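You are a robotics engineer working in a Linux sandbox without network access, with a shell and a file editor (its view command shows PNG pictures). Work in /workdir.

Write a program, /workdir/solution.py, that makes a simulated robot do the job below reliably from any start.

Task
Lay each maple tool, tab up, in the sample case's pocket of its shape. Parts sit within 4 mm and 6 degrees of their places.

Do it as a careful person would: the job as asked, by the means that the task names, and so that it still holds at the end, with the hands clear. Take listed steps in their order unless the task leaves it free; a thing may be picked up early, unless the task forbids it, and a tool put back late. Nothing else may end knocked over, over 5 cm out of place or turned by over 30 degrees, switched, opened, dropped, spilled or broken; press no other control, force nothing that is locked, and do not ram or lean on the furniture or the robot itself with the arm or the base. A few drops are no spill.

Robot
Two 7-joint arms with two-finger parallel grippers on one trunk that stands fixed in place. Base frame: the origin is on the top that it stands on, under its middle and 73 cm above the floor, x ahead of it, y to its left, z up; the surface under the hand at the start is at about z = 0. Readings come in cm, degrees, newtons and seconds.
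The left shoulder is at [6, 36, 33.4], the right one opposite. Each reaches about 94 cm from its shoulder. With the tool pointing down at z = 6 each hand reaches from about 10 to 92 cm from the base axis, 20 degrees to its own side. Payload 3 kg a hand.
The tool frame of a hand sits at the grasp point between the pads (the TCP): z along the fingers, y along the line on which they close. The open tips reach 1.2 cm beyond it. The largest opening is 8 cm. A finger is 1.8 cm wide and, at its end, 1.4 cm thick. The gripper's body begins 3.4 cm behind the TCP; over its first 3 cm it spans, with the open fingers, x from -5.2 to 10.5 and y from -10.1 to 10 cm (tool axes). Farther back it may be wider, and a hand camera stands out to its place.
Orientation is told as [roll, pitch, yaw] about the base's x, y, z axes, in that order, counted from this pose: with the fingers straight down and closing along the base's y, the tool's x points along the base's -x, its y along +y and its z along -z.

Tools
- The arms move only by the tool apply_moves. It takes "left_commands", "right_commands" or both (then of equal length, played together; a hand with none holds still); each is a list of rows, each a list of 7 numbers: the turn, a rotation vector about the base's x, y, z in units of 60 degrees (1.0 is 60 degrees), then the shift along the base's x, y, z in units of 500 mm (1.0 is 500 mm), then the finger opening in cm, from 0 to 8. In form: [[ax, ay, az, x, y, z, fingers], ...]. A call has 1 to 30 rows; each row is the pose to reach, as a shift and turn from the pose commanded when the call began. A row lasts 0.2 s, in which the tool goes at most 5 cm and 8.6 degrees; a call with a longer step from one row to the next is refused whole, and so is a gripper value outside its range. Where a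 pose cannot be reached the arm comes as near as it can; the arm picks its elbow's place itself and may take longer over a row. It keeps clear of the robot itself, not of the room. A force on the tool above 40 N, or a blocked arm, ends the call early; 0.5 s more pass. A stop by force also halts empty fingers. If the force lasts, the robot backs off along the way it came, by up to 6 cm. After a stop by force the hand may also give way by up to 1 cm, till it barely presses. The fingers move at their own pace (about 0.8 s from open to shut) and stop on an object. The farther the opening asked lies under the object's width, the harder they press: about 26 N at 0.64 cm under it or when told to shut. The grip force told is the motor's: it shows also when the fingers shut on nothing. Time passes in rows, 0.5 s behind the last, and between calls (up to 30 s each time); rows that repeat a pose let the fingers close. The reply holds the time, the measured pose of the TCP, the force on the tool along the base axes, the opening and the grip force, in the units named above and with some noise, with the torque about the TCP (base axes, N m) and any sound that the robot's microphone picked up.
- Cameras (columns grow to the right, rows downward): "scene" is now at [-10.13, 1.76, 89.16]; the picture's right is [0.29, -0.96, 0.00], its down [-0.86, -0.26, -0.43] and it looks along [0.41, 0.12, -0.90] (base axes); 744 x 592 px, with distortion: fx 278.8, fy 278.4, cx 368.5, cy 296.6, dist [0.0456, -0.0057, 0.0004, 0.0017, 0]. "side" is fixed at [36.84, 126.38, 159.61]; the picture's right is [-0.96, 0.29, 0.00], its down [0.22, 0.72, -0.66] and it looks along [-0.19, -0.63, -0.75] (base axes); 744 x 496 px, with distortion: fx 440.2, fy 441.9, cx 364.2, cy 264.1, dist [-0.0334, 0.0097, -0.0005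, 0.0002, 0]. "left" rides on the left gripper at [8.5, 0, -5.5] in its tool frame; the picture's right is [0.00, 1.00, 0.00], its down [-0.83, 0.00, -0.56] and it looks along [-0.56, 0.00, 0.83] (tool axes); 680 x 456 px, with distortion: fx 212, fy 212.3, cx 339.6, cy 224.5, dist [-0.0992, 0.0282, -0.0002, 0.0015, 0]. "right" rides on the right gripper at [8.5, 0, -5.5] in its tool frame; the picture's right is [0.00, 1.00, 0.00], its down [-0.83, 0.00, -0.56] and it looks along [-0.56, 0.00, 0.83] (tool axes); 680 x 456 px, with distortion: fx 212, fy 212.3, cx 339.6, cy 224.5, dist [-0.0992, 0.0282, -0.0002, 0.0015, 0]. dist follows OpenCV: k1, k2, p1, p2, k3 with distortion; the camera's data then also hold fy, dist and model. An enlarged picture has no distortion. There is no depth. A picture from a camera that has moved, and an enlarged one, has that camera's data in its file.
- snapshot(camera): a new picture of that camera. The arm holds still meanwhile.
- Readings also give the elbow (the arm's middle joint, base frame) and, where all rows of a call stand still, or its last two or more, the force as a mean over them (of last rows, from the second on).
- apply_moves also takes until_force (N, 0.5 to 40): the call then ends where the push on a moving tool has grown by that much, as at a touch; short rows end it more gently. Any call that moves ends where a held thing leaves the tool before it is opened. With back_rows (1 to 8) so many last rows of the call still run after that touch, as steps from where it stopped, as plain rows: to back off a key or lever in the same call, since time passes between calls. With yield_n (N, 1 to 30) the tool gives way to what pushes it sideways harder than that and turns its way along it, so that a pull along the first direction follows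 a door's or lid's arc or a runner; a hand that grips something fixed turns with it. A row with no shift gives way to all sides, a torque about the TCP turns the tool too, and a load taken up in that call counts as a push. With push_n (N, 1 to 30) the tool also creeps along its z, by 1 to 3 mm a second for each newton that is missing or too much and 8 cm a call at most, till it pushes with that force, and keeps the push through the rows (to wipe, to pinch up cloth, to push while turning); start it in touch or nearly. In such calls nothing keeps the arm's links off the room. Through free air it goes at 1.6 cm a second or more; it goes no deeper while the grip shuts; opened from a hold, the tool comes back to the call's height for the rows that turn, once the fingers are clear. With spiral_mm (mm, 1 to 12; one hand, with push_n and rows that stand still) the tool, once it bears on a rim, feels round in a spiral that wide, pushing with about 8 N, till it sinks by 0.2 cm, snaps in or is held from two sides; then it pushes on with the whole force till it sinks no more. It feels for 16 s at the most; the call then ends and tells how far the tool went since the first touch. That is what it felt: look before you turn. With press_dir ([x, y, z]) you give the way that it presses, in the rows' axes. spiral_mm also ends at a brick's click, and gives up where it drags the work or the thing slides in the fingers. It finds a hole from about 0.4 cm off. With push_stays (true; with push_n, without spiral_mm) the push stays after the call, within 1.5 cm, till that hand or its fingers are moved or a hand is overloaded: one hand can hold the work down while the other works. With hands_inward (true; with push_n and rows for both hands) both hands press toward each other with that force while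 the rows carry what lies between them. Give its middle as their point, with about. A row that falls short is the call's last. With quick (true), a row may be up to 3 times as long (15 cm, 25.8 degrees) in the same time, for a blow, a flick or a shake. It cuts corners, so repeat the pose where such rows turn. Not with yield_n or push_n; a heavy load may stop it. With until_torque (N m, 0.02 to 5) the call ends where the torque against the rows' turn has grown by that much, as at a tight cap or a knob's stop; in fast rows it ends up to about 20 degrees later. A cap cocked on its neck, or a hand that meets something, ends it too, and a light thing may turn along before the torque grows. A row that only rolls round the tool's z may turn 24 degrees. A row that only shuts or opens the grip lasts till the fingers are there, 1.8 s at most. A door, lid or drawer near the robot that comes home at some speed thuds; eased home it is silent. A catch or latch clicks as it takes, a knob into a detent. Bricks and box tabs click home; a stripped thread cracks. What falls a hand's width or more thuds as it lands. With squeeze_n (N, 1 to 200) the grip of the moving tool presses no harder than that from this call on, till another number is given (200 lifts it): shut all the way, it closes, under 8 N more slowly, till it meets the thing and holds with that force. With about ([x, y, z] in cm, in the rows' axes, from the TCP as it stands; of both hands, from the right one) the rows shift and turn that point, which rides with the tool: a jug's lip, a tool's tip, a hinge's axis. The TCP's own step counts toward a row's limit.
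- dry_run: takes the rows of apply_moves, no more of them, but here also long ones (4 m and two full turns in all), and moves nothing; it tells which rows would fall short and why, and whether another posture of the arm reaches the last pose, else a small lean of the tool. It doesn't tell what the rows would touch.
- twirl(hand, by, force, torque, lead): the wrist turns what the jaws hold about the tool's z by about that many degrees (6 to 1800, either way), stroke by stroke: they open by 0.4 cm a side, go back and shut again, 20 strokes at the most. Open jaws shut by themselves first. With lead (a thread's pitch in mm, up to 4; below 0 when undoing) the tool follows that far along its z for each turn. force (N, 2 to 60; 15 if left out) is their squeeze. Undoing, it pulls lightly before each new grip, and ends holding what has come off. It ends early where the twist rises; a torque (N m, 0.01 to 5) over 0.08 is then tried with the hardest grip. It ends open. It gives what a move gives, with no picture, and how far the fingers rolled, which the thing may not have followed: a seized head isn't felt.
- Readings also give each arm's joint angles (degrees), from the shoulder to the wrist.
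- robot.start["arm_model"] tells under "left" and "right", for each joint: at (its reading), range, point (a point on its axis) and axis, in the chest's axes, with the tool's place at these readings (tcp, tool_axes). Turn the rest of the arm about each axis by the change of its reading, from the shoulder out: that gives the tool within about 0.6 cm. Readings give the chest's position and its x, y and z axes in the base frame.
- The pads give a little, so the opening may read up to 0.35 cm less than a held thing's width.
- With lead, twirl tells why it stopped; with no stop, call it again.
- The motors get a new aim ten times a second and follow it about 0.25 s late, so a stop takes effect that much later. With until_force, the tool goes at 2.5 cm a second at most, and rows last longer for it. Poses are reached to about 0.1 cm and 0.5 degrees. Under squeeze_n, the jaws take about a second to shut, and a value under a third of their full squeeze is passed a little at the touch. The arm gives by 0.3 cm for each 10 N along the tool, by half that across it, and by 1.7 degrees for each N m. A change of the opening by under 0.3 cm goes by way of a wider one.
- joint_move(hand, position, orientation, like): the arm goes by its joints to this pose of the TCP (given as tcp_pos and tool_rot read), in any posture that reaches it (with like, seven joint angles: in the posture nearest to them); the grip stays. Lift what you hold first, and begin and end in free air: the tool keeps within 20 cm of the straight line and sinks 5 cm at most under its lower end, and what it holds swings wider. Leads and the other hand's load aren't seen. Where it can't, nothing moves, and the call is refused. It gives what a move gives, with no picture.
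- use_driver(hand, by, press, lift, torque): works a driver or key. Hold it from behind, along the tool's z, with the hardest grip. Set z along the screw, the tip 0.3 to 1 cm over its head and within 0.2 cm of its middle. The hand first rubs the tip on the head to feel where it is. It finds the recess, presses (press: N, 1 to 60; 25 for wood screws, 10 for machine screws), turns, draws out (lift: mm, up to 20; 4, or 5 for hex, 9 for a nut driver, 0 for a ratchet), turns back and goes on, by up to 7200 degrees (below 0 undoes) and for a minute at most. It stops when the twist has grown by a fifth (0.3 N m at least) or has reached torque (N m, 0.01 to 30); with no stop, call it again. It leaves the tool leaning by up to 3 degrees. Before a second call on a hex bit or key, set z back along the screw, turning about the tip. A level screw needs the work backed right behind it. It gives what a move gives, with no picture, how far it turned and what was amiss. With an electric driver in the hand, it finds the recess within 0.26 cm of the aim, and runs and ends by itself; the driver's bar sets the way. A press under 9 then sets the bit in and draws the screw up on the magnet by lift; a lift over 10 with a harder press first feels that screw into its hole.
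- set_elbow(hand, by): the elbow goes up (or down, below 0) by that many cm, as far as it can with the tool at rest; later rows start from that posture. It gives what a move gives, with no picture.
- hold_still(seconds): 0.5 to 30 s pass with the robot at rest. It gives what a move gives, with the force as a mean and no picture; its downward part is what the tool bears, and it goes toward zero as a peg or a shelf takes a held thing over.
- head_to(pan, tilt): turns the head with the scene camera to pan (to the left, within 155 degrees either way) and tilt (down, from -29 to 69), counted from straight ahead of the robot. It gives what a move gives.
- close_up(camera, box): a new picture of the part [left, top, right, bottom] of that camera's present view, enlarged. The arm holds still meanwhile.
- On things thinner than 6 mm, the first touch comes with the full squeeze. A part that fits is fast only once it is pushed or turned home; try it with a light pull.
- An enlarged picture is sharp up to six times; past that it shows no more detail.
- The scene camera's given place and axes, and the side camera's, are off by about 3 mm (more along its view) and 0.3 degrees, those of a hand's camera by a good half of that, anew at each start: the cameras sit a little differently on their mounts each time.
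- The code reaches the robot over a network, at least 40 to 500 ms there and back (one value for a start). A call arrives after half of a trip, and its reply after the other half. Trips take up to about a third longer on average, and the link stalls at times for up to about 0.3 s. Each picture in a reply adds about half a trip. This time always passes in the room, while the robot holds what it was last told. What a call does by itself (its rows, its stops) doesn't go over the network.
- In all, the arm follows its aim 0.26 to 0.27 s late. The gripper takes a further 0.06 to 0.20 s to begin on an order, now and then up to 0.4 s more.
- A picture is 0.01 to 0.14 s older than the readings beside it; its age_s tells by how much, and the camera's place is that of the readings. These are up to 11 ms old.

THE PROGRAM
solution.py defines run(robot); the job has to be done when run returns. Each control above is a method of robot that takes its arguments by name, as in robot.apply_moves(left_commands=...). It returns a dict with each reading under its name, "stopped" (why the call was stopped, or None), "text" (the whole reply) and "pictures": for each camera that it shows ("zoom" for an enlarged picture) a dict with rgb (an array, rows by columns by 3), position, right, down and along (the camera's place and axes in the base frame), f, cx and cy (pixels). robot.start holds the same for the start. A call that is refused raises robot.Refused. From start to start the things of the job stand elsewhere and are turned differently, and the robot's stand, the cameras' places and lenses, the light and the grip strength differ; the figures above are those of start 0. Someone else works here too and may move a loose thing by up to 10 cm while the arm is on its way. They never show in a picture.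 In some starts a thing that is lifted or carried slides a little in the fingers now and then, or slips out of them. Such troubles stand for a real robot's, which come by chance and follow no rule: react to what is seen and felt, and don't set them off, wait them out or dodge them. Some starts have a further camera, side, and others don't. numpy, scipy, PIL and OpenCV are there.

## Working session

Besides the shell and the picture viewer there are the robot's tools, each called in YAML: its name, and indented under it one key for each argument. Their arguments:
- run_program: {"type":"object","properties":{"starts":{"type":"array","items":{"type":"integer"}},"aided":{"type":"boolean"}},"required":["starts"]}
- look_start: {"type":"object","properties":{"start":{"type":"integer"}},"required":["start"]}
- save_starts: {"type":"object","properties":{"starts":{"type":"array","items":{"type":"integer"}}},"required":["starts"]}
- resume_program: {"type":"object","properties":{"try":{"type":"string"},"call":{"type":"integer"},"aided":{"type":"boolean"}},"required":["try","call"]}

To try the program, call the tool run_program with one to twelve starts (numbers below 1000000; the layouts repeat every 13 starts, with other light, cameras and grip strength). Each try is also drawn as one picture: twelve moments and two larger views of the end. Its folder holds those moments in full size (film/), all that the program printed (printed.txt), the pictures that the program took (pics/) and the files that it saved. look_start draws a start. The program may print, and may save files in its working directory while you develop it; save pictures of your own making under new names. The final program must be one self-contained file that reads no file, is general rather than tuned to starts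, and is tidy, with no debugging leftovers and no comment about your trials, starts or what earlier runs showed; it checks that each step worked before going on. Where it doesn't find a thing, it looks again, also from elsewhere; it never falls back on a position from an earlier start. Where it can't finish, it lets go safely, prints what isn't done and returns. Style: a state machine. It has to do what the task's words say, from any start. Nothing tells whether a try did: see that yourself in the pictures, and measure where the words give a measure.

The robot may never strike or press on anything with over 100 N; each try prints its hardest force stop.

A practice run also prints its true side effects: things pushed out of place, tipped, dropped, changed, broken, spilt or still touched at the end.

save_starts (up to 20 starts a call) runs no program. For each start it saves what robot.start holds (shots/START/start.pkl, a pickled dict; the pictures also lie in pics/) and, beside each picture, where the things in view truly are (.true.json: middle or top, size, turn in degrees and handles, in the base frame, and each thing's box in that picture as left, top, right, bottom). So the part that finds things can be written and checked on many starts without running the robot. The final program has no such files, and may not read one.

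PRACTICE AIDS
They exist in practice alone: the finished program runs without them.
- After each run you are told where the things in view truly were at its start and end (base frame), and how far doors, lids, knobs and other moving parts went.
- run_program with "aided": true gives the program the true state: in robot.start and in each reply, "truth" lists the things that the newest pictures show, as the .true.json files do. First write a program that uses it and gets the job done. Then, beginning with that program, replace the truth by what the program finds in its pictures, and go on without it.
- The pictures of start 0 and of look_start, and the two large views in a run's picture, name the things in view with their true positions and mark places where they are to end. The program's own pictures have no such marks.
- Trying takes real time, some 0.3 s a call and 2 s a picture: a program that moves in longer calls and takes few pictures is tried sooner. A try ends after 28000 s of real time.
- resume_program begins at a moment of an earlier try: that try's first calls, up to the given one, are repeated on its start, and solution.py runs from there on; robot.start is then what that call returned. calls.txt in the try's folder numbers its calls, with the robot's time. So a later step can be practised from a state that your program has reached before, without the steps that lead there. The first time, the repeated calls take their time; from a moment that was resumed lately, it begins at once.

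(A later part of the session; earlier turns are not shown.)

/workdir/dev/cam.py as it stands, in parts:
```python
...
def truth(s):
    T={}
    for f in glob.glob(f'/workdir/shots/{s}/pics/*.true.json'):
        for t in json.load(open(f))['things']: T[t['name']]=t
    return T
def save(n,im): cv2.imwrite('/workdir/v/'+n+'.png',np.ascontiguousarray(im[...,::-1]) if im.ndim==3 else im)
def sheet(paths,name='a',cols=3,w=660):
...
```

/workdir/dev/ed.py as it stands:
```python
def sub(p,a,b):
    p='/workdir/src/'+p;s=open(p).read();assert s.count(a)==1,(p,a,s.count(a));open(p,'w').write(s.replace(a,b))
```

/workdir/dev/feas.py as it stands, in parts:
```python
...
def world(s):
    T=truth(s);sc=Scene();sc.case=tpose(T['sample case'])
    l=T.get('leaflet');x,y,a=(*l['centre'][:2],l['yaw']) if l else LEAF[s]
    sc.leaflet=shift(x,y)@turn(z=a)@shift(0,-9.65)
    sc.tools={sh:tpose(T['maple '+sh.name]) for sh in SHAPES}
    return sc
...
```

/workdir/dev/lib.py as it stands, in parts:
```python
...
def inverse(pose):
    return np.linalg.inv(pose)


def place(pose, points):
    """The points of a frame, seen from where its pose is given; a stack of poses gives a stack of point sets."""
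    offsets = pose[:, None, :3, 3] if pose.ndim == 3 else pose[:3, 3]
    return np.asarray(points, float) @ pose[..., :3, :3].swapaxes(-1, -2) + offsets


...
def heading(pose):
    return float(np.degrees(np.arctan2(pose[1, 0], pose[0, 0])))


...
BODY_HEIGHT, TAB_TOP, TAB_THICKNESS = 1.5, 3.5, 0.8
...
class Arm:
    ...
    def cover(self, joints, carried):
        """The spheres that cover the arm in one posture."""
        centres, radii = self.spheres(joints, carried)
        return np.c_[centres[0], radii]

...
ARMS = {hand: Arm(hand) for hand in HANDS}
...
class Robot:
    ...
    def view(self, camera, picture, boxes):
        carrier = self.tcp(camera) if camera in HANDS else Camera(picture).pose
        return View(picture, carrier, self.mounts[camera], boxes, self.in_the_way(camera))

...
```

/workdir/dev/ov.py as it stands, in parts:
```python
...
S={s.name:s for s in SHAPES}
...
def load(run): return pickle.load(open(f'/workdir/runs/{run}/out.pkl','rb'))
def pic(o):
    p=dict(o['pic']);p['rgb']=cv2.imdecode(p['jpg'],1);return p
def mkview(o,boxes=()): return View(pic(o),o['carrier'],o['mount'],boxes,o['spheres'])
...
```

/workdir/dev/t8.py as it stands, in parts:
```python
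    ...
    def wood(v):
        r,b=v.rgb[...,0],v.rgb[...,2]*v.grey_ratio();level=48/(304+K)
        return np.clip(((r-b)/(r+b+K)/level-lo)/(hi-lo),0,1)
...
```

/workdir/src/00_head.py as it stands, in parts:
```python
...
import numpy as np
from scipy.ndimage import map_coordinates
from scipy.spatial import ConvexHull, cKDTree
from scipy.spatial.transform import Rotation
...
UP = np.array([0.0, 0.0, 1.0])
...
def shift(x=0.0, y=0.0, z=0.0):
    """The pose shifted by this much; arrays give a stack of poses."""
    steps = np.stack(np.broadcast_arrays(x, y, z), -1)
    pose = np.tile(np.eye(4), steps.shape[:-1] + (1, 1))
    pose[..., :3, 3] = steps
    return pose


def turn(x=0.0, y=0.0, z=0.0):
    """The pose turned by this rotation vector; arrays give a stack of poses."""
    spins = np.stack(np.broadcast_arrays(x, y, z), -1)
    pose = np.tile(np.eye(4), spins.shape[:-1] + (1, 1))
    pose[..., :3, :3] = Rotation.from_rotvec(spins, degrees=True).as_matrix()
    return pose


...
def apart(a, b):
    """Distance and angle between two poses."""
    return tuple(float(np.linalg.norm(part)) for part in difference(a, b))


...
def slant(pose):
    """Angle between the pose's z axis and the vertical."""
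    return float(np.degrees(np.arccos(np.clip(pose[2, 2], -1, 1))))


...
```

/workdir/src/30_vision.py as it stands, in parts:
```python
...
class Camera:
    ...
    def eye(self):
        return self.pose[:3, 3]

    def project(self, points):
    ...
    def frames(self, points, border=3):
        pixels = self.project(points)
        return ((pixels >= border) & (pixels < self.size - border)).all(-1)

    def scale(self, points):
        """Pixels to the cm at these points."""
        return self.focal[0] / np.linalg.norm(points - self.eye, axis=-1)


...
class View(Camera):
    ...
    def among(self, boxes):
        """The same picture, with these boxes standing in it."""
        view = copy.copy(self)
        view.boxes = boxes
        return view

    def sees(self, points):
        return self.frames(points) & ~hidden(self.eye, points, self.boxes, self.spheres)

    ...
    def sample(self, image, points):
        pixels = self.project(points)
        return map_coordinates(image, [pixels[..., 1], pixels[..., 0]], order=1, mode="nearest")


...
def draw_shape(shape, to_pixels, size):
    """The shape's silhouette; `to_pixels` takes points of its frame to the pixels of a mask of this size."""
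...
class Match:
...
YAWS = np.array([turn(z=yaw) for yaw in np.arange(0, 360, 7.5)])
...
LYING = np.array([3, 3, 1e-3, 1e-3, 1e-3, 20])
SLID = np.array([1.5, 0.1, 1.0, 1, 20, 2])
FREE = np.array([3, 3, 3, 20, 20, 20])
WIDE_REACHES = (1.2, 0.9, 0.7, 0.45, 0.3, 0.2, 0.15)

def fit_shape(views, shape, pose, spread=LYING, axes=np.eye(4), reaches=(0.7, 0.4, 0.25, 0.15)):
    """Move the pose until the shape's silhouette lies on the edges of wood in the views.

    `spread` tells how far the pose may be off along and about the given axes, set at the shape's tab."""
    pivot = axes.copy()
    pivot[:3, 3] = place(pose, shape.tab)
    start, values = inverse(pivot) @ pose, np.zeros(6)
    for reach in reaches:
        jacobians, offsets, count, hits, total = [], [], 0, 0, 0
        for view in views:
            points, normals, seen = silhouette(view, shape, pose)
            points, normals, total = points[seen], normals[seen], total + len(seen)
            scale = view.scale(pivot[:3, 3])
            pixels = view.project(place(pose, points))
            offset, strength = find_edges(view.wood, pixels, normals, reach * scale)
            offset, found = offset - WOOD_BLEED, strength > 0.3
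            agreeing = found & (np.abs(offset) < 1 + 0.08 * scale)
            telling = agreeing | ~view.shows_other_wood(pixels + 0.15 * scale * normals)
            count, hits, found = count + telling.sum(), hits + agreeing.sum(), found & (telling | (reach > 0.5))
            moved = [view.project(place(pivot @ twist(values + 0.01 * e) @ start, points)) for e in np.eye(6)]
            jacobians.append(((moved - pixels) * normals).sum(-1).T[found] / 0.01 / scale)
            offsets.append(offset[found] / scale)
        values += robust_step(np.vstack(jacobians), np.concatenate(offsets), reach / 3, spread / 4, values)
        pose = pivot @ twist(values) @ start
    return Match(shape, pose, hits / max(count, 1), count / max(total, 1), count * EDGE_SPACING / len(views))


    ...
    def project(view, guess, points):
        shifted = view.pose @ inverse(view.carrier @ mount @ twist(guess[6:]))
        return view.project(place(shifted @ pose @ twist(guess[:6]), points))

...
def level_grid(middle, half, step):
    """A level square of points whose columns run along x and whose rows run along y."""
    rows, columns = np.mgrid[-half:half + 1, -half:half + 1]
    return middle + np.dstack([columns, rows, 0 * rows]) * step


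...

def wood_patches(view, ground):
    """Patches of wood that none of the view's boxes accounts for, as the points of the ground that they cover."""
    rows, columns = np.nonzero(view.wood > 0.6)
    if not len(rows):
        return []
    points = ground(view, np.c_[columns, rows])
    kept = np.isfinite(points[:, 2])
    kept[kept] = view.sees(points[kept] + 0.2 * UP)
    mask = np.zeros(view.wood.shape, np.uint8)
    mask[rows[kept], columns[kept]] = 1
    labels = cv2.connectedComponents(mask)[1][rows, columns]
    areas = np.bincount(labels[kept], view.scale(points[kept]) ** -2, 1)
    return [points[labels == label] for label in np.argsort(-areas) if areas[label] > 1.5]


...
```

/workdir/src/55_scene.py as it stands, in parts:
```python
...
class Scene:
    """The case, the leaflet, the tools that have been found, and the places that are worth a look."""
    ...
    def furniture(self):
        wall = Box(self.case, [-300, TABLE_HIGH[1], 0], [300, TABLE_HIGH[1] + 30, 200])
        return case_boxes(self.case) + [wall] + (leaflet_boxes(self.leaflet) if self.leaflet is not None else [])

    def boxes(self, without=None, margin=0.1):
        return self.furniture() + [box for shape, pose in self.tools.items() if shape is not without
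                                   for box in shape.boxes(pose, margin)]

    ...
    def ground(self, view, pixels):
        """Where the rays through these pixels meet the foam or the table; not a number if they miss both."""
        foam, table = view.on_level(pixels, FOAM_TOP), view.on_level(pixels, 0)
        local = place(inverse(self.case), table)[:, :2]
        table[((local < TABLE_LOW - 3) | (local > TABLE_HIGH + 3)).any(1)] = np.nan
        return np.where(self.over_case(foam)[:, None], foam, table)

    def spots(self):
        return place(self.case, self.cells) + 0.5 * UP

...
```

```bash
cd /workdir/runs; grep -n "angle key" 014_start23/log.txt | grep -E "fit|PLAN" | sed -E 's/ +/ /g' | cut -c1-190 | sed -n 18,44p
```

```text
1004: # fit angle key view 159 ag 0.65 seen 0.87 moved [-0.09 -0.02 0. -0. -0. 2.83] err [ 0.07 -0.23 0.22 -7.43 -3.49 3.03] tilt 10
1020: # fit angle key view 163 FREE ag 0.89 seen 0.69 moved [ -1.21 -0.56 -0.48 -10. -4.37 7.97] err [ 0.13 -0.32 0.02 -9.73 -4.92 1.49] tilt 10
1022: # PLAN angle key right w 0.8 gcost 4.2 slant 50 to [23.83 30.53 4.62] [ 58. 37. 13. 119. -21. -15. -185.] level cpu 0.3
1035: # fit angle key view 164 ag 0.60 seen 0.84 moved [-0.05 0.02 0. -0. -0. 2.28] err [ 0.08 -0.31 0.02 -9.63 -5.11 3.76] tilt 10
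1050: # fit angle key view 168 FREE ag 0.83 seen 0.79 moved [-0.4 -0.47 -0.38 -9.8 -4.42 7.56] err [ 0.12 -0.32 0.12 -9.52 -4.96 1.08] tilt 10
1052: # PLAN angle key right w 0.8 gcost 4.2 slant 50 to [23.83 30.53 4.62] [ 58. 37. 12. 120. -21. -15. -185.] level cpu 0.3
1064: # fit angle key view 169 ag 0.58 seen 0.84 moved [-0.02 0.03 0. -0. -0. 2.74] err [ 0.09 -0.29 0.12 -9.4 -5.19 3.81] tilt 10
1075: # fit angle key view 172 ag 0.82 seen 0.51 moved [-0.42 0.72 -0. -0. -0. 0.06] err [-0.3 1.25 -0.63 -0. 0. 0.99] tilt 10
1079: # fit angle key view 173 FREE ag 0.79 seen 0.74 moved [-0.03 0.04 -0.52 -8.49 -4.45 -1.15] err [ 0.13 -0.15 -0.02 -8.53 -4.38 -0.16] tilt 10
1080: # fit angle key view 173 FREE ag 0.80 seen 0.74 moved [-0.53 0.04 -0.52 -8.97 -3.3 13.77] err [ 0.13 -0.15 -0.02 -8.48 -4.36 -0.2 ] tilt 10
1082: # PLAN angle key right w 0.8 gcost 5.9 slant 50 to [23.83 30.53 4.62] [ 59. 36. 11. 121. -19. -17. -184.] level cpu 0.2
1089: # fit angle key view 174 ag 0.58 seen 0.81 moved [-0.04 -0.19 0. 0. -0. 3.93] err [ 0.1 -0.33 -0.02 -8.33 -4.65 3.73] tilt 10
1105: # fit angle key view 178 FREE ag 0.79 seen 0.65 moved [-0.95 -0.58 -0.45 -7.75 -1.19 6.63] err [ 0.01 -0.22 0.05 -7.66 -1.63 0.14] tilt 10
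1107: # PLAN angle key right w 0.8 gcost 4.2 slant 50 to [23.83 30.53 4.62] [ 53. 38. 17. 120. -20. -17. -186.] level cpu 0.3
1118: # fit angle key view 179 ag 0.50 seen 0.81 moved [ 0.17 -0.09 0. -0. -0. -0.37] err [ 0.18 -0.31 0.05 -7.67 -1.61 -0.23] tilt 10
1133: # fit angle key view 183 FREE ag 0.77 seen 0.79 moved [-0.75 -0.55 -0.29 -7.78 -3.67 7.97] err [ 0.13 -0.16 0.21 -7.55 -4.11 1.48] tilt 10
1135: # PLAN angle key right w 0.8 gcost 4.2 slant 50 to [23.83 30.53 4.62] [ 55. 38. 16. 120. -19. -17. -189.] level cpu 0.3
1145: # fit angle key view 184 ag 0.62 seen 0.87 moved [-0.06 -0.11 0. -0. -0. 1.85] err [ 0.07 -0.27 0.21 -7.48 -4.23 3.33] tilt 10
1164: # fit angle key view 189 FREE ag 0.75 seen 0.75 moved [ 0.02 -0.21 -0.22 -8.75 -3.56 -0. ] err [ 0.17 -0.38 0.28 -8.78 -3.48 1. ] tilt 10
1166: # PLAN angle key right w 0.8 gcost 4.2 slant 50 to [23.83 30.53 4.62] [ 55. 37. 15. 120. -20. -16. -186.] level cpu 0.3
1178: # fit angle key view 190 ag 0.55 seen 0.87 moved [-0.1 0.17 0. -0. -0. 2.02] err [ 0.07 -0.21 0.28 -8.72 -3.64 3.01] tilt 10
1195: # fit angle key view 194 FREE ag 0.82 seen 0.77 moved [ 0.15 -0.32 -0.44 -9.53 -6.79 -0.45] err [ 0.21 -0.35 0.06 -9.59 -6.71 0.55] tilt 10
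```

```bash
cd /workdir/dev; export OMP_NUM_THREADS=1 OPENBLAS_NUM_THREADS=1; ls ../shots; cat > p2.py <<'E'
from feas import *
T=truth(1);print(T['sample case'],T['leaflet'],T['maple dusting brush'],sep='\n')
from ov import load,pic
O=load('014_start14');print([(i,o['tag'],o['hand']) for i,o in enumerate(O) if 'dusting brush' in [f[0] for f in o['fits'] if f[3]>.7]])
ims=[pic(O[i])['rgb'] for i,o in enumerate(O) if 'dusting brush' in [f[0] for f in o['fits'] if f[3]>.7]][:1]
sheet(glob.glob('../shots/1/pics/*s[ci]*e.png')+ims)
E
python p2.py
```

```text
0
1
10
11
12
2
3
4
5
6
7
8
9
{'name': 'sample case', 'centre': [32.5, -10.0, 3.2], 'size': [36.0, 26.2, 6.4], 'yaw': -90.0, 'tilt': 0, 'foot_top_z': [0.0, 6.4], 'box': [-1073, -725, 233, 55]}
{'name': 'leaflet', 'centre': [64.4, -53.7, 13.3], 'size': [42.0, 19.3, 26.5], 'yaw': -93.0, 'tilt': 0, 'foot_top_z': [0.0, 26.5], 'box': [20, 211, 85, 239]}
{'name': 'maple dusting brush', 'centre': [52.8, -25.3, 1.8], 'size': [11.0, 2.1, 3.5], 'yaw': -55.0, 'tilt': 0, 'foot_top_z': [0.0, 3.5]}
[(25, 'look', 'scene'), (51, 'examine', 'right')]
```

View /workdir/v/a.png

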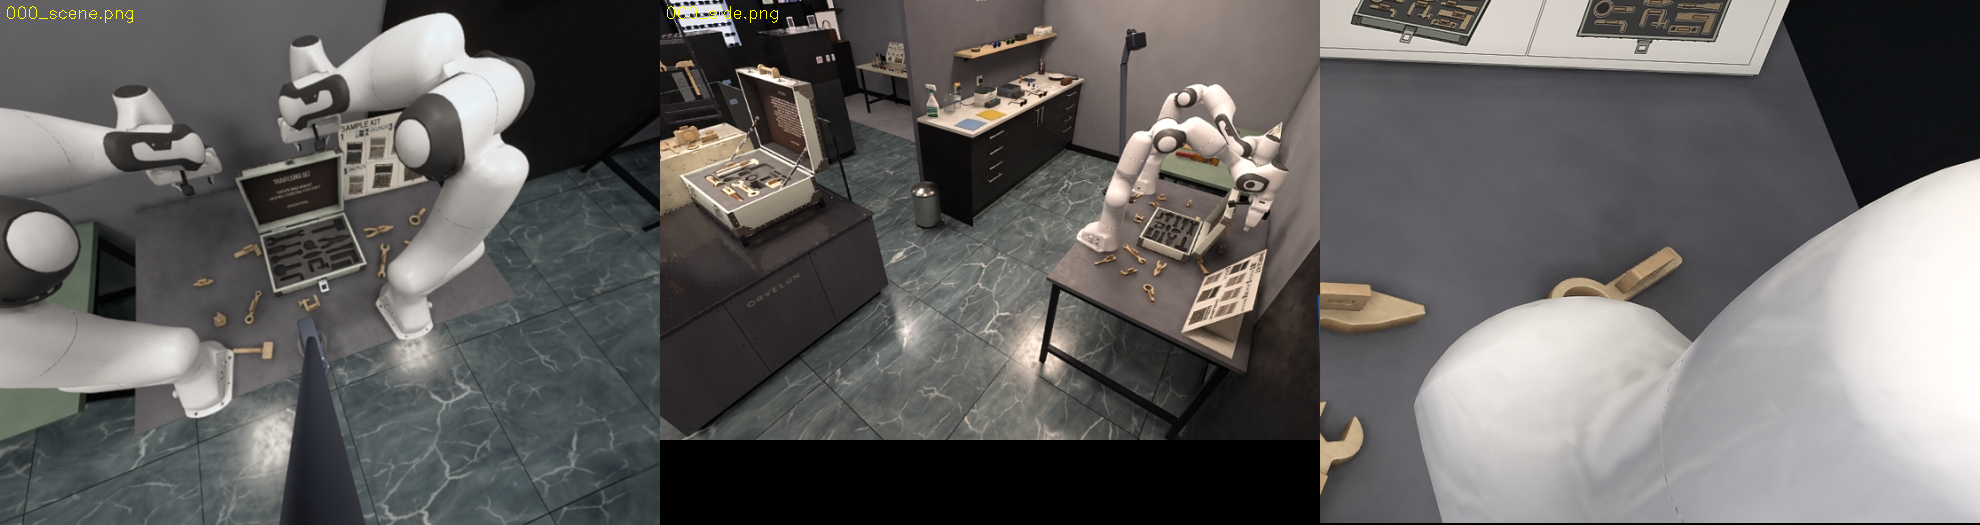

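```bash
cd /workdir/dev; export OMP_NUM_THREADS=1 OPENBLAS_NUM_THREADS=1; cat > p2.py <<'E'
from feas import *
im=np.full((620,900,3),255,np.uint8)
def px(p): return np.round((np.array(p)[...,:2]*[6,-6]+[450,300])*8).astype(np.int32)
for s in range(13):
    sc=world(s);I=inverse(sc.case);col=tuple(int(c) for c in np.random.default_rng(s).uniform(0,220,3))
    for sh,p in sc.tools.items():
        cv2.polylines(im,[px(place(I@p,np.insert(sh.outline,2,0,1)))],True,col,1,cv2.LINE_AA,3)
    cv2.polylines(im,[px(place(I@sc.leaflet,[(-21,0,0),(21,0,0),(21,19,0),(-21,19,0)]))],True,col,1,cv2.LINE_AA,3)
    for a in ARMS.values(): cv2.circle(im,tuple(px(place(I,a.base[:3,3]))),5*6*8,col,1,cv2.LINE_AA,3)
    print(s,sc.case[:2,3],round(heading(sc.case)),[(sh.name,place(I@p,sh.tab)[:2].round(1).tolist(),round(heading(I@p))) for sh,p in sc.tools.items() if (I@p)[1,3]>13])
cv2.polylines(im,[px([(-18,-13.1),(18,-13.1),(18,13.1),(-18,13.1)]),px([(-18,13.1),(18,13.1),(18,23.4),(-18,23.4)])],True,(0,0,0),2,cv2.LINE_AA,3)
save('a',im)
E
python p2.py
```

```text
0 [32.5 20. ] -90 [('try square', [-28.6, 17.0], 168)]
1 [ 32.5 -10. ] -90 [('dusting brush', [13.4, 19.0], 35), ('pocket level', [-5.6, 26.5], -2)]
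2 [32.5 20. ] -90 [('plumb bob', [-43.3, 23.2], -18), ('try square', [-25.7, 16.4], -8)]
3 [32.5 10. ] -90 [('pocket level', [-18.9, 25.3], -163)]
4 [32.5  0. ] -90 [('ring spanner', [-31.6, 16.7], 31), ('magnifier', [41.3, 16.0], 123), ('pocket level', [-46.3, 21.5], -29)]
5 [27.5 -5. ] -90 [('ring spanner', [-23.1, 25.1], -94), ('pocket level', [-31.8, 25.9], -20)]
6 [ 32.5 -20. ] -90 [('dusting brush', [26.4, 15.5], -125), ('pocket level', [-38.7, 17.6], 19), ('try square', [-26.8, 21.0], 102)]
7 [32.5 20. ] -90 [('ring spanner', [-33.1, 29.5], -156), ('magnifier', [26.0, 16.1], 138), ('clamp', [-18.6, 20.9], -157)]
8 [32.5  0. ] -90 [('clamp', [-33.8, 11.4], -179), ('try square', [-46.0, 14.3], -111)]
9 [32.5  0. ] -90 [('ring spanner', [-24.8, 29.2], -145), ('plumb bob', [-36.9, 23.9], 75), ('clamp', [-47.6, 18.9], -133), ('pocket level', [-7.7, 23.6], 44), ('angle key', [19.0, 16.6], 160)]
10 [32.5 20. ] -90 [('plumb bob', [-46.1, 18.8], 69), ('try square', [-27.1, 15.7], 5)]
11 [32.5  0. ] -90 [('clamp', [-41.1, 15.8], 126), ('try square', [-27.2, 31.4], 172)]
12 [ 32.5 -10. ] -90 [('plumb bob', [-35.3, 29.8], 8), ('try square', [-24.5, 21.2], 143)]
```

View /workdir/v/a.png

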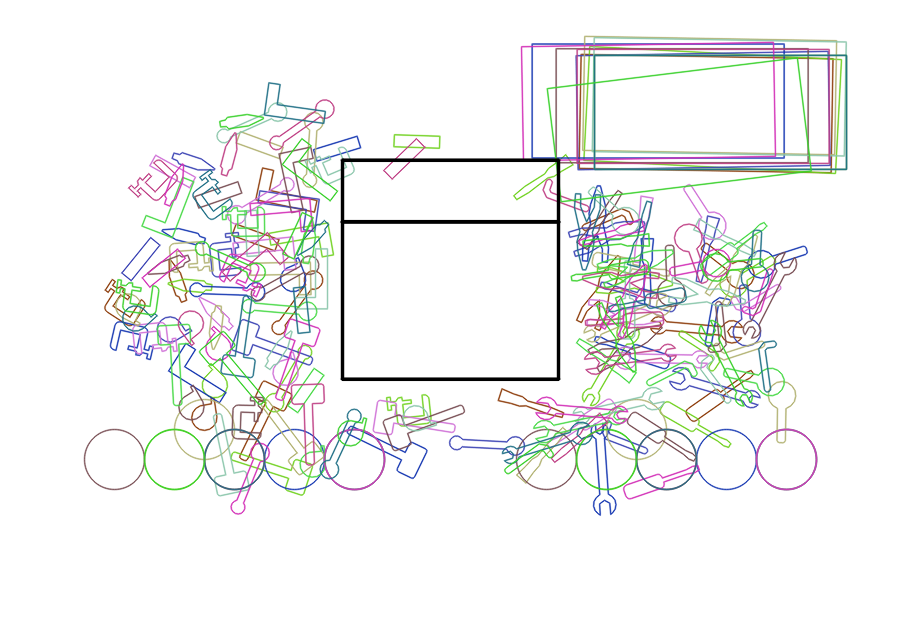

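```bash
cd /workdir/dev; export OMP_NUM_THREADS=1 OPENBLAS_NUM_THREADS=1; cp -r ../src ../src_014; python - <<'E'
from ed import *
sub('00_head.py',"from scipy.spatial import ConvexHull, cKDTree","from scipy.spatial import cKDTree")
sub('00_head.py',"from scipy.ndimage import map_coordinates","from scipy.ndimage import gaussian_filter, map_coordinates")
sub('30_vision.py',"SLID = np.array([1.5, 0.1, 1.0, 1, 20, 2])\n","SINKING = np.array([1e-3, 1e-3, 3, 1e-3, 1e-3, 1e-3])\n")
sub('30_vision.py','''def fit_shape(views, shape, pose, spread=LYING, axes=np.eye(4), reaches=(0.7, 0.4, 0.25, 0.15)):
    """Move the pose until the shape's silhouette lies on the edges of wood in the views.

    `spread` tells how far the pose may be off along and about the given axes, set at the shape's tab."""
    pivot = axes.copy()
    pivot[:3, 3] = place(pose, shape.tab)
''','''def fit_shape(views, shape, pose, spread=LYING, reaches=(0.7, 0.4, 0.25, 0.15)):
    """Move the pose until the shape's silhouette lies on the edges of wood in the views.

    `spread` tells how far the shape's tab may be off along and about the base's axes."""
    pivot = shift(*place(pose, shape.tab))
''')
s=open('/workdir/src/30_vision.py').read()
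i=s.index('def wood_patches(')
s=s[:i]+'''def wood_patches(view, wood, ground):
    """The patches of a mask of wood, the largest first, as the points of the ground that they cover."""
    rows, columns = np.nonzero(wood)
    if not len(rows):
        return []
    points = ground(view, np.c_[columns, rows])
    kept = np.isfinite(points[:, 2])
    kept[kept] = view.sees(points[kept] + 0.2 * UP)
    mask = np.zeros(wood.shape, np.uint8)
    mask[rows[kept], columns[kept]] = 1
    labels = cv2.connectedComponents(mask)[1][rows, columns]
    areas = np.bincount(labels[kept], view.scale(points[kept]) ** -2, 1)
    return [points[labels == label] for label in np.argsort(-areas) if areas[label] > 1.2]


def flat_poses(view, patch, shapes, count):
    """The shapes and flat poses whose silhouettes cover a patch of wood best."""
    step, half = 0.25, 44
    middle = np.r_[(patch[:, :2].min(0) + patch[:, :2].max(0)) / 2, np.median(patch[:, 2])]
    grid = level_grid(middle, half + 28, step)
    seen = view.sees(grid.reshape(-1, 3) + 0.2 * UP).reshape(grid.shape[:2])
    near = cKDTree(patch[:, :2]).query(grid[..., :2])[0] < 0.8
    evidence = np.float32(np.minimum(2 * view.sample(view.wood, grid) - 1, near) * seen)

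    def to_pixels(points):
        rays = points + middle - view.eye
        flat = view.eye + rays * (middle[2] - view.eye[2]) / np.minimum(rays[:, 2:], -0.1)
        return np.clip((flat - middle)[:, :2] / step + half, -999, 999)

    found = []
    for shape in shapes:
        poses, scores = [], []
        for pose in YAWS:
            mask = draw_shape(shape, lambda points: to_pixels(place(pose, points)), (2 * half + 1,) * 2)
            _, score, _, (column, row) = cv2.minMaxLoc(cv2.matchTemplate(evidence, np.float32(mask), cv2.TM_CCORR))
            poses.append(shift(*grid[row + half, column + half]) @ pose)
            scores.append(score)
        peaks = (scores >= np.roll(scores, 1)) & (scores > np.roll(scores, -1))
        found += [(scores[index], shape, poses[index]) for index in np.flatnonzero(peaks)]
    return [entry[1:] for entry in sorted(found, key=lambda entry: -entry[0])[:count]]


class Carving:
    """A block of space over a point, carved by views: how likely each of its cells is to lie in a stray tool."""

    STEP, HALF_WIDTH, HEIGHT = 0.4, 13.0, 13.0

    def __init__(self, point):
        self.corner = np.r_[point[:2] - self.HALF_WIDTH, 0]
        counts = (np.array([2 * self.HALF_WIDTH, 2 * self.HALF_WIDTH, self.HEIGHT]) / self.STEP).astype(int)
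        self.cells = self.corner + self.STEP * np.indices(counts).reshape(3, -1).T
        self.votes = np.zeros(counts)

    def add(self, view, stray_wood):
        """A cell in sight gains by stray wood, keeps by known wood and loses by anything else."""
        seen = view.sees(self.cells)
        votes = np.where(stray_wood, 1, 1.7 * view.wood - 1.5)
        self.votes.reshape(-1)[seen] += view.sample(votes, self.cells[seen])

    def poses(self, shape, count, rng):
        """Different poses, turned in any way, at which the shape gathers most votes."""
        votes = gaussian_filter(self.votes, 0.6)
        plan = np.argwhere(draw_shape(shape, lambda points: points[:, 1::-1] * 10 + 80, (160, 160))) / 10 - 8
        filling = np.vstack([np.c_[rng.choice(plan, 80), rng.uniform(0.1, BODY_HEIGHT - 0.1, 80)],
                             shape.tab + shape.tab_size * rng.uniform(-0.5, 0.5, (30, 3))])

        def gathered(poses):
            return map_coordinates(votes, ((place(poses, filling) - self.corner) / self.STEP).T, order=0).mean(0)

        seeds = rng.choice(self.cells[np.argsort(-votes, axis=None)[:300]], 12000)
        poses = np.tile(np.eye(4), (len(seeds), 1, 1))
        poses[:, :3, :3] = Rotation.from_quat(rng.normal(size=(len(seeds), 4))).as_matrix()
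        poses = shift(*seeds.T) @ poses @ shift(*-rng.choice(filling, len(seeds)).T)
        poses = poses[np.argsort(-gathered(poses))[:300]]
        for vigour in np.geomspace(1, 0.15, 30):
            changes = rng.normal(size=(6, len(poses) * 8)) * (rng.random((6, len(poses) * 8)) < 0.5) * vigour
            changes[:, ::8] = 0
            trials = np.repeat(poses, 8, 0) @ shift(*changes[:3] * [[2], [1], [1]]) @ turn(*changes[3:] * [[50], [15], [15]])
            scores = gathered(trials).reshape(-1, 8)
            poses = trials[8 * np.arange(len(poses)) + scores.argmax(1)]
        found = []
        for pose in poses[np.argsort(-scores.max(1))]:
            if len(found) < count and all(np.hypot(*np.divide(apart(pose, old), (1.5, 25))) > 1 for old in found):
                found.append(pose)
        return found
'''
open('/workdir/src/30_vision.py','w').write(s)

sub('55_scene.py','''    def spots(self):''','''    def stray_wood(self, view):
        """Where the picture shows wood that no known tool accounts for."""
        known = np.zeros(view.wood.shape, np.uint8)
        for shape, pose in self.tools.items():
            if view.frames(place(pose, shape.edge_points), border=-20).any():
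                mask = draw_shape(shape, lambda points: view.project(place(pose, points)), view.size)
                margin = (0.3 if shape in self.seated else 0.7) * view.scale(pose[:3, 3]) + 1
                known |= cv2.distanceTransform(1 - mask, cv2.DIST_L2, 3) < margin
        return (view.wood > 0.6) & (known == 0)

    def patches(self, view):
        return wood_patches(view.among(self.furniture(margin=0.0)), self.stray_wood(view), self.ground)

    def spots(self):''')
sub('55_scene.py','self.furniture(margin=0.0)','self.furniture()')
E
cat > t11.py <<'E'
"""recognition of tipped tools in logged views"""
from ov import *
import time
def scene_of(o):
    sc=Scene();sc.case=o['case'];sc.leaflet=o['leaflet'];sc.tools={S[n]:p for n,p in o['tools'].items()};sc.seated={s for s,p in sc.tools.items() if abs(p[2,3]-4.62)<.1};return sc
rng=np.random.default_rng(0)
for run,name,groups in (('014_start18','angle key',[(123,124,125,126),(129,130,131,132),(135,136,137,138)]),('014_start21','pocket level',None),('014_start23','angle key',[(160,161,162,163),(165,166,167,168)])):
    O=load(run)
    if groups is None:
        ex=[i for i,o in enumerate(O) if o['tag']=='examine' and o['truth']['maple '+name]['tilt']>80];groups=[ex[0:4],ex[4:8]]
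    for g in groups:
        sc=scene_of(O[g[0]]);t=O[g[0]]['truth']['maple '+name];C=Carving(np.array(t['centre'])+[2,-2,0]);views=[];sh=S[name]
        for i in g:
            t0=time.time();v=mkview(O[i],sc.boxes());views.append(v);C.add(v,sc.stray_wood(v))
            if len(views)<2: continue
            P=C.poses(sh,6,rng);t1=time.time();M=[fit_shape(views,sh,p,FREE,WIDE_REACHES) for p in P];b=max(M,key=lambda m:m.score)
            mid=np.r_[(sh.outline.min(0)+sh.outline.max(0))/2,1.75]
            print(run,i,len(views),'err',place(b.pose,mid)-t['centre'],'tilt',round(slant(b.pose)),t['tilt'],'yaw',round(heading(b.pose)),t['yaw'],[(round(m.agreement,2),round(m.seen,2)) for m in M[:4]],M.index(b) if 0 else [m is b for m in M].index(True),round(t1-t0,1),round(time.time()-t1,1))
E
python build.py; python t11.py 2>&1 | sed 's/np.float64//g'
```

```text
014_start18 124 2 err [ 0.04 -0.02  0.08] tilt 89 90 yaw 153 153.0 [((0.97), (1.0)), ((0.97), (1.0)), ((0.79), (1.0)), ((0.36), (1.0))] 1 1.1 0.4
014_start18 125 3 err [ 0.03 -0.01  0.08] tilt 89 90 yaw 153 153.0 [((0.9), (1.0)), ((0.91), (1.0)), ((0.41), (1.0)), ((0.7), (1.0))] 1 1.0 0.6
014_start18 126 4 err [ 0.03 -0.01  0.08] tilt 89 90 yaw 153 153.0 [((0.87), (1.0)), ((0.87), (1.0)), ((0.67), (1.0)), ((0.28), (1.0))] 5 1.0 0.8
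014_start18 130 2 err [-0.02  0.05  0.1 ] tilt 88 90 yaw 153 153.0 [((0.72), (1.0)), ((0.97), (1.0)), ((0.46), (1.0)), ((0.78), (1.0))] 1 1.0 0.4
014_start18 131 3 err [-0.06  0.07 -0.04] tilt 88 90 yaw 153 153.0 [((0.9), (1.0)), ((0.91), (1.0)), ((0.63), (1.0)), ((0.46), (1.0))] 1 1.0 0.6
014_start18 132 4 err [-0.02  0.03  0.02] tilt 89 90 yaw 153 153.0 [((0.85), (1.0)), ((0.63), (1.0)), ((0.89), (1.0)), ((0.64), (1.0))] 2 1.0 0.8
014_start18 136 2 err [ 1.8  -0.7  -0.84] tilt 141 90 yaw 145 153.0 [((0.59), (1.0)), ((0.34), (1.0)), ((0.25), (1.0)), ((0.48), (1.0))] 0 1.0 0.4
014_start18 137 3 err [-0.01 -0.    0.11] tilt 89 90 yaw 152 153.0 [((0.87), (1.0)), ((0.48), (1.0)), ((0.74), (1.0)), ((0.75), (1.0))] 4 1.0 0.6
014_start18 138 4 err [0.03 0.04 0.03] tilt 89 90 yaw 153 153.0 [((0.86), (1.0)), ((0.85), (1.0)), ((0.71), (1.0)), ((0.72), (1.0))] 0 1.1 0.9
014_start21 130 2 err [3.98 2.01 4.75] tilt 119 90 yaw 15 -32.0 [((0.27), (1.0)), ((0.58), (1.0)), ((0.55), (1.0)), ((0.55), (1.0))] 4 1.1 0.3
014_start21 131 3 err [-0.03  0.04 -0.02] tilt 85 90 yaw 148 -32.0 [((0.84), (1.0)), ((0.84), (1.0)), ((0.74), (1.0)), ((0.73), (1.0))] 0 1.0 0.6
014_start21 132 4 err [0.09 0.04 0.09] tilt 94 90 yaw 148 -32.0 [((0.8), (1.0)), ((0.81), (1.0)), ((0.81), (1.0)), ((0.8), (1.0))] 0 1.0 0.8
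014_start21 136 2 err [-0.03  0.06  0.09] tilt 89 90 yaw 149 -32.0 [((0.91), (1.0)), ((0.91), (1.0)), ((0.91), (1.0)), ((0.91), (1.0))] 0 1.0 0.4
014_start21 137 3 err [0.06 0.09 0.17] tilt 89 90 yaw -31 -32.0 [((0.92), (1.0)), ((0.92), (1.0)), ((0.92), (1.0)), ((0.92), (1.0))] 5 1.0 0.6
014_start21 138 4 err [0.02 0.06 0.1 ] tilt 87 90 yaw -31 -32.0 [((0.89), (1.0)), ((0.89), (1.0)), ((0.89), (1.0)), ((0.89), (1.0))] 4 1.0 0.8
014_start23 161 2 err [-0.05 -0.24  2.06] tilt 18 10 yaw -89 -91.0 [((0.93), (0.98)), ((0.93), (0.98)), ((0.9), (0.87)), ((0.64), (0.85))] 1 1.0 0.4
014_start23 162 3 err [ 0.01 -0.04  0.6 ] tilt 8 10 yaw -91 -91.0 [((0.72), (0.76)), ((0.86), (0.98)), ((0.58), (1.0)), ((0.63), (0.67))] 1 1.0 0.6
014_start23 163 4 err [-0.04 -0.03 -0.03] tilt 12 10 yaw -89 -91.0 [((0.76), (0.74)), ((0.49), (0.69)), ((0.85), (0.75)), ((0.45), (0.89))] 2 1.0 0.8
014_start23 166 2 err [-0.07 -0.11  0.94] tilt 11 10 yaw -89 -91.0 [((0.89), (0.93)), ((0.93), (0.97)), ((0.86), (0.87)), ((0.57), (0.9))] 1 1.0 0.4
014_start23 167 3 err [-0.04 -0.02  0.59] tilt 10 10 yaw -90 -91.0 [((0.78), (0.83)), ((0.83), (0.95)), ((0.84), (0.98)), ((0.5), (0.93))] 2 1.0 0.6
014_start23 168 4 err [0.07 0.   0.37] tilt 5 10 yaw -91 -91.0 [((0.73), (0.83)), ((0.75), (0.83)), ((0.74), (0.83)), ((0.74), (0.8))] 1 1.0 0.8
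```

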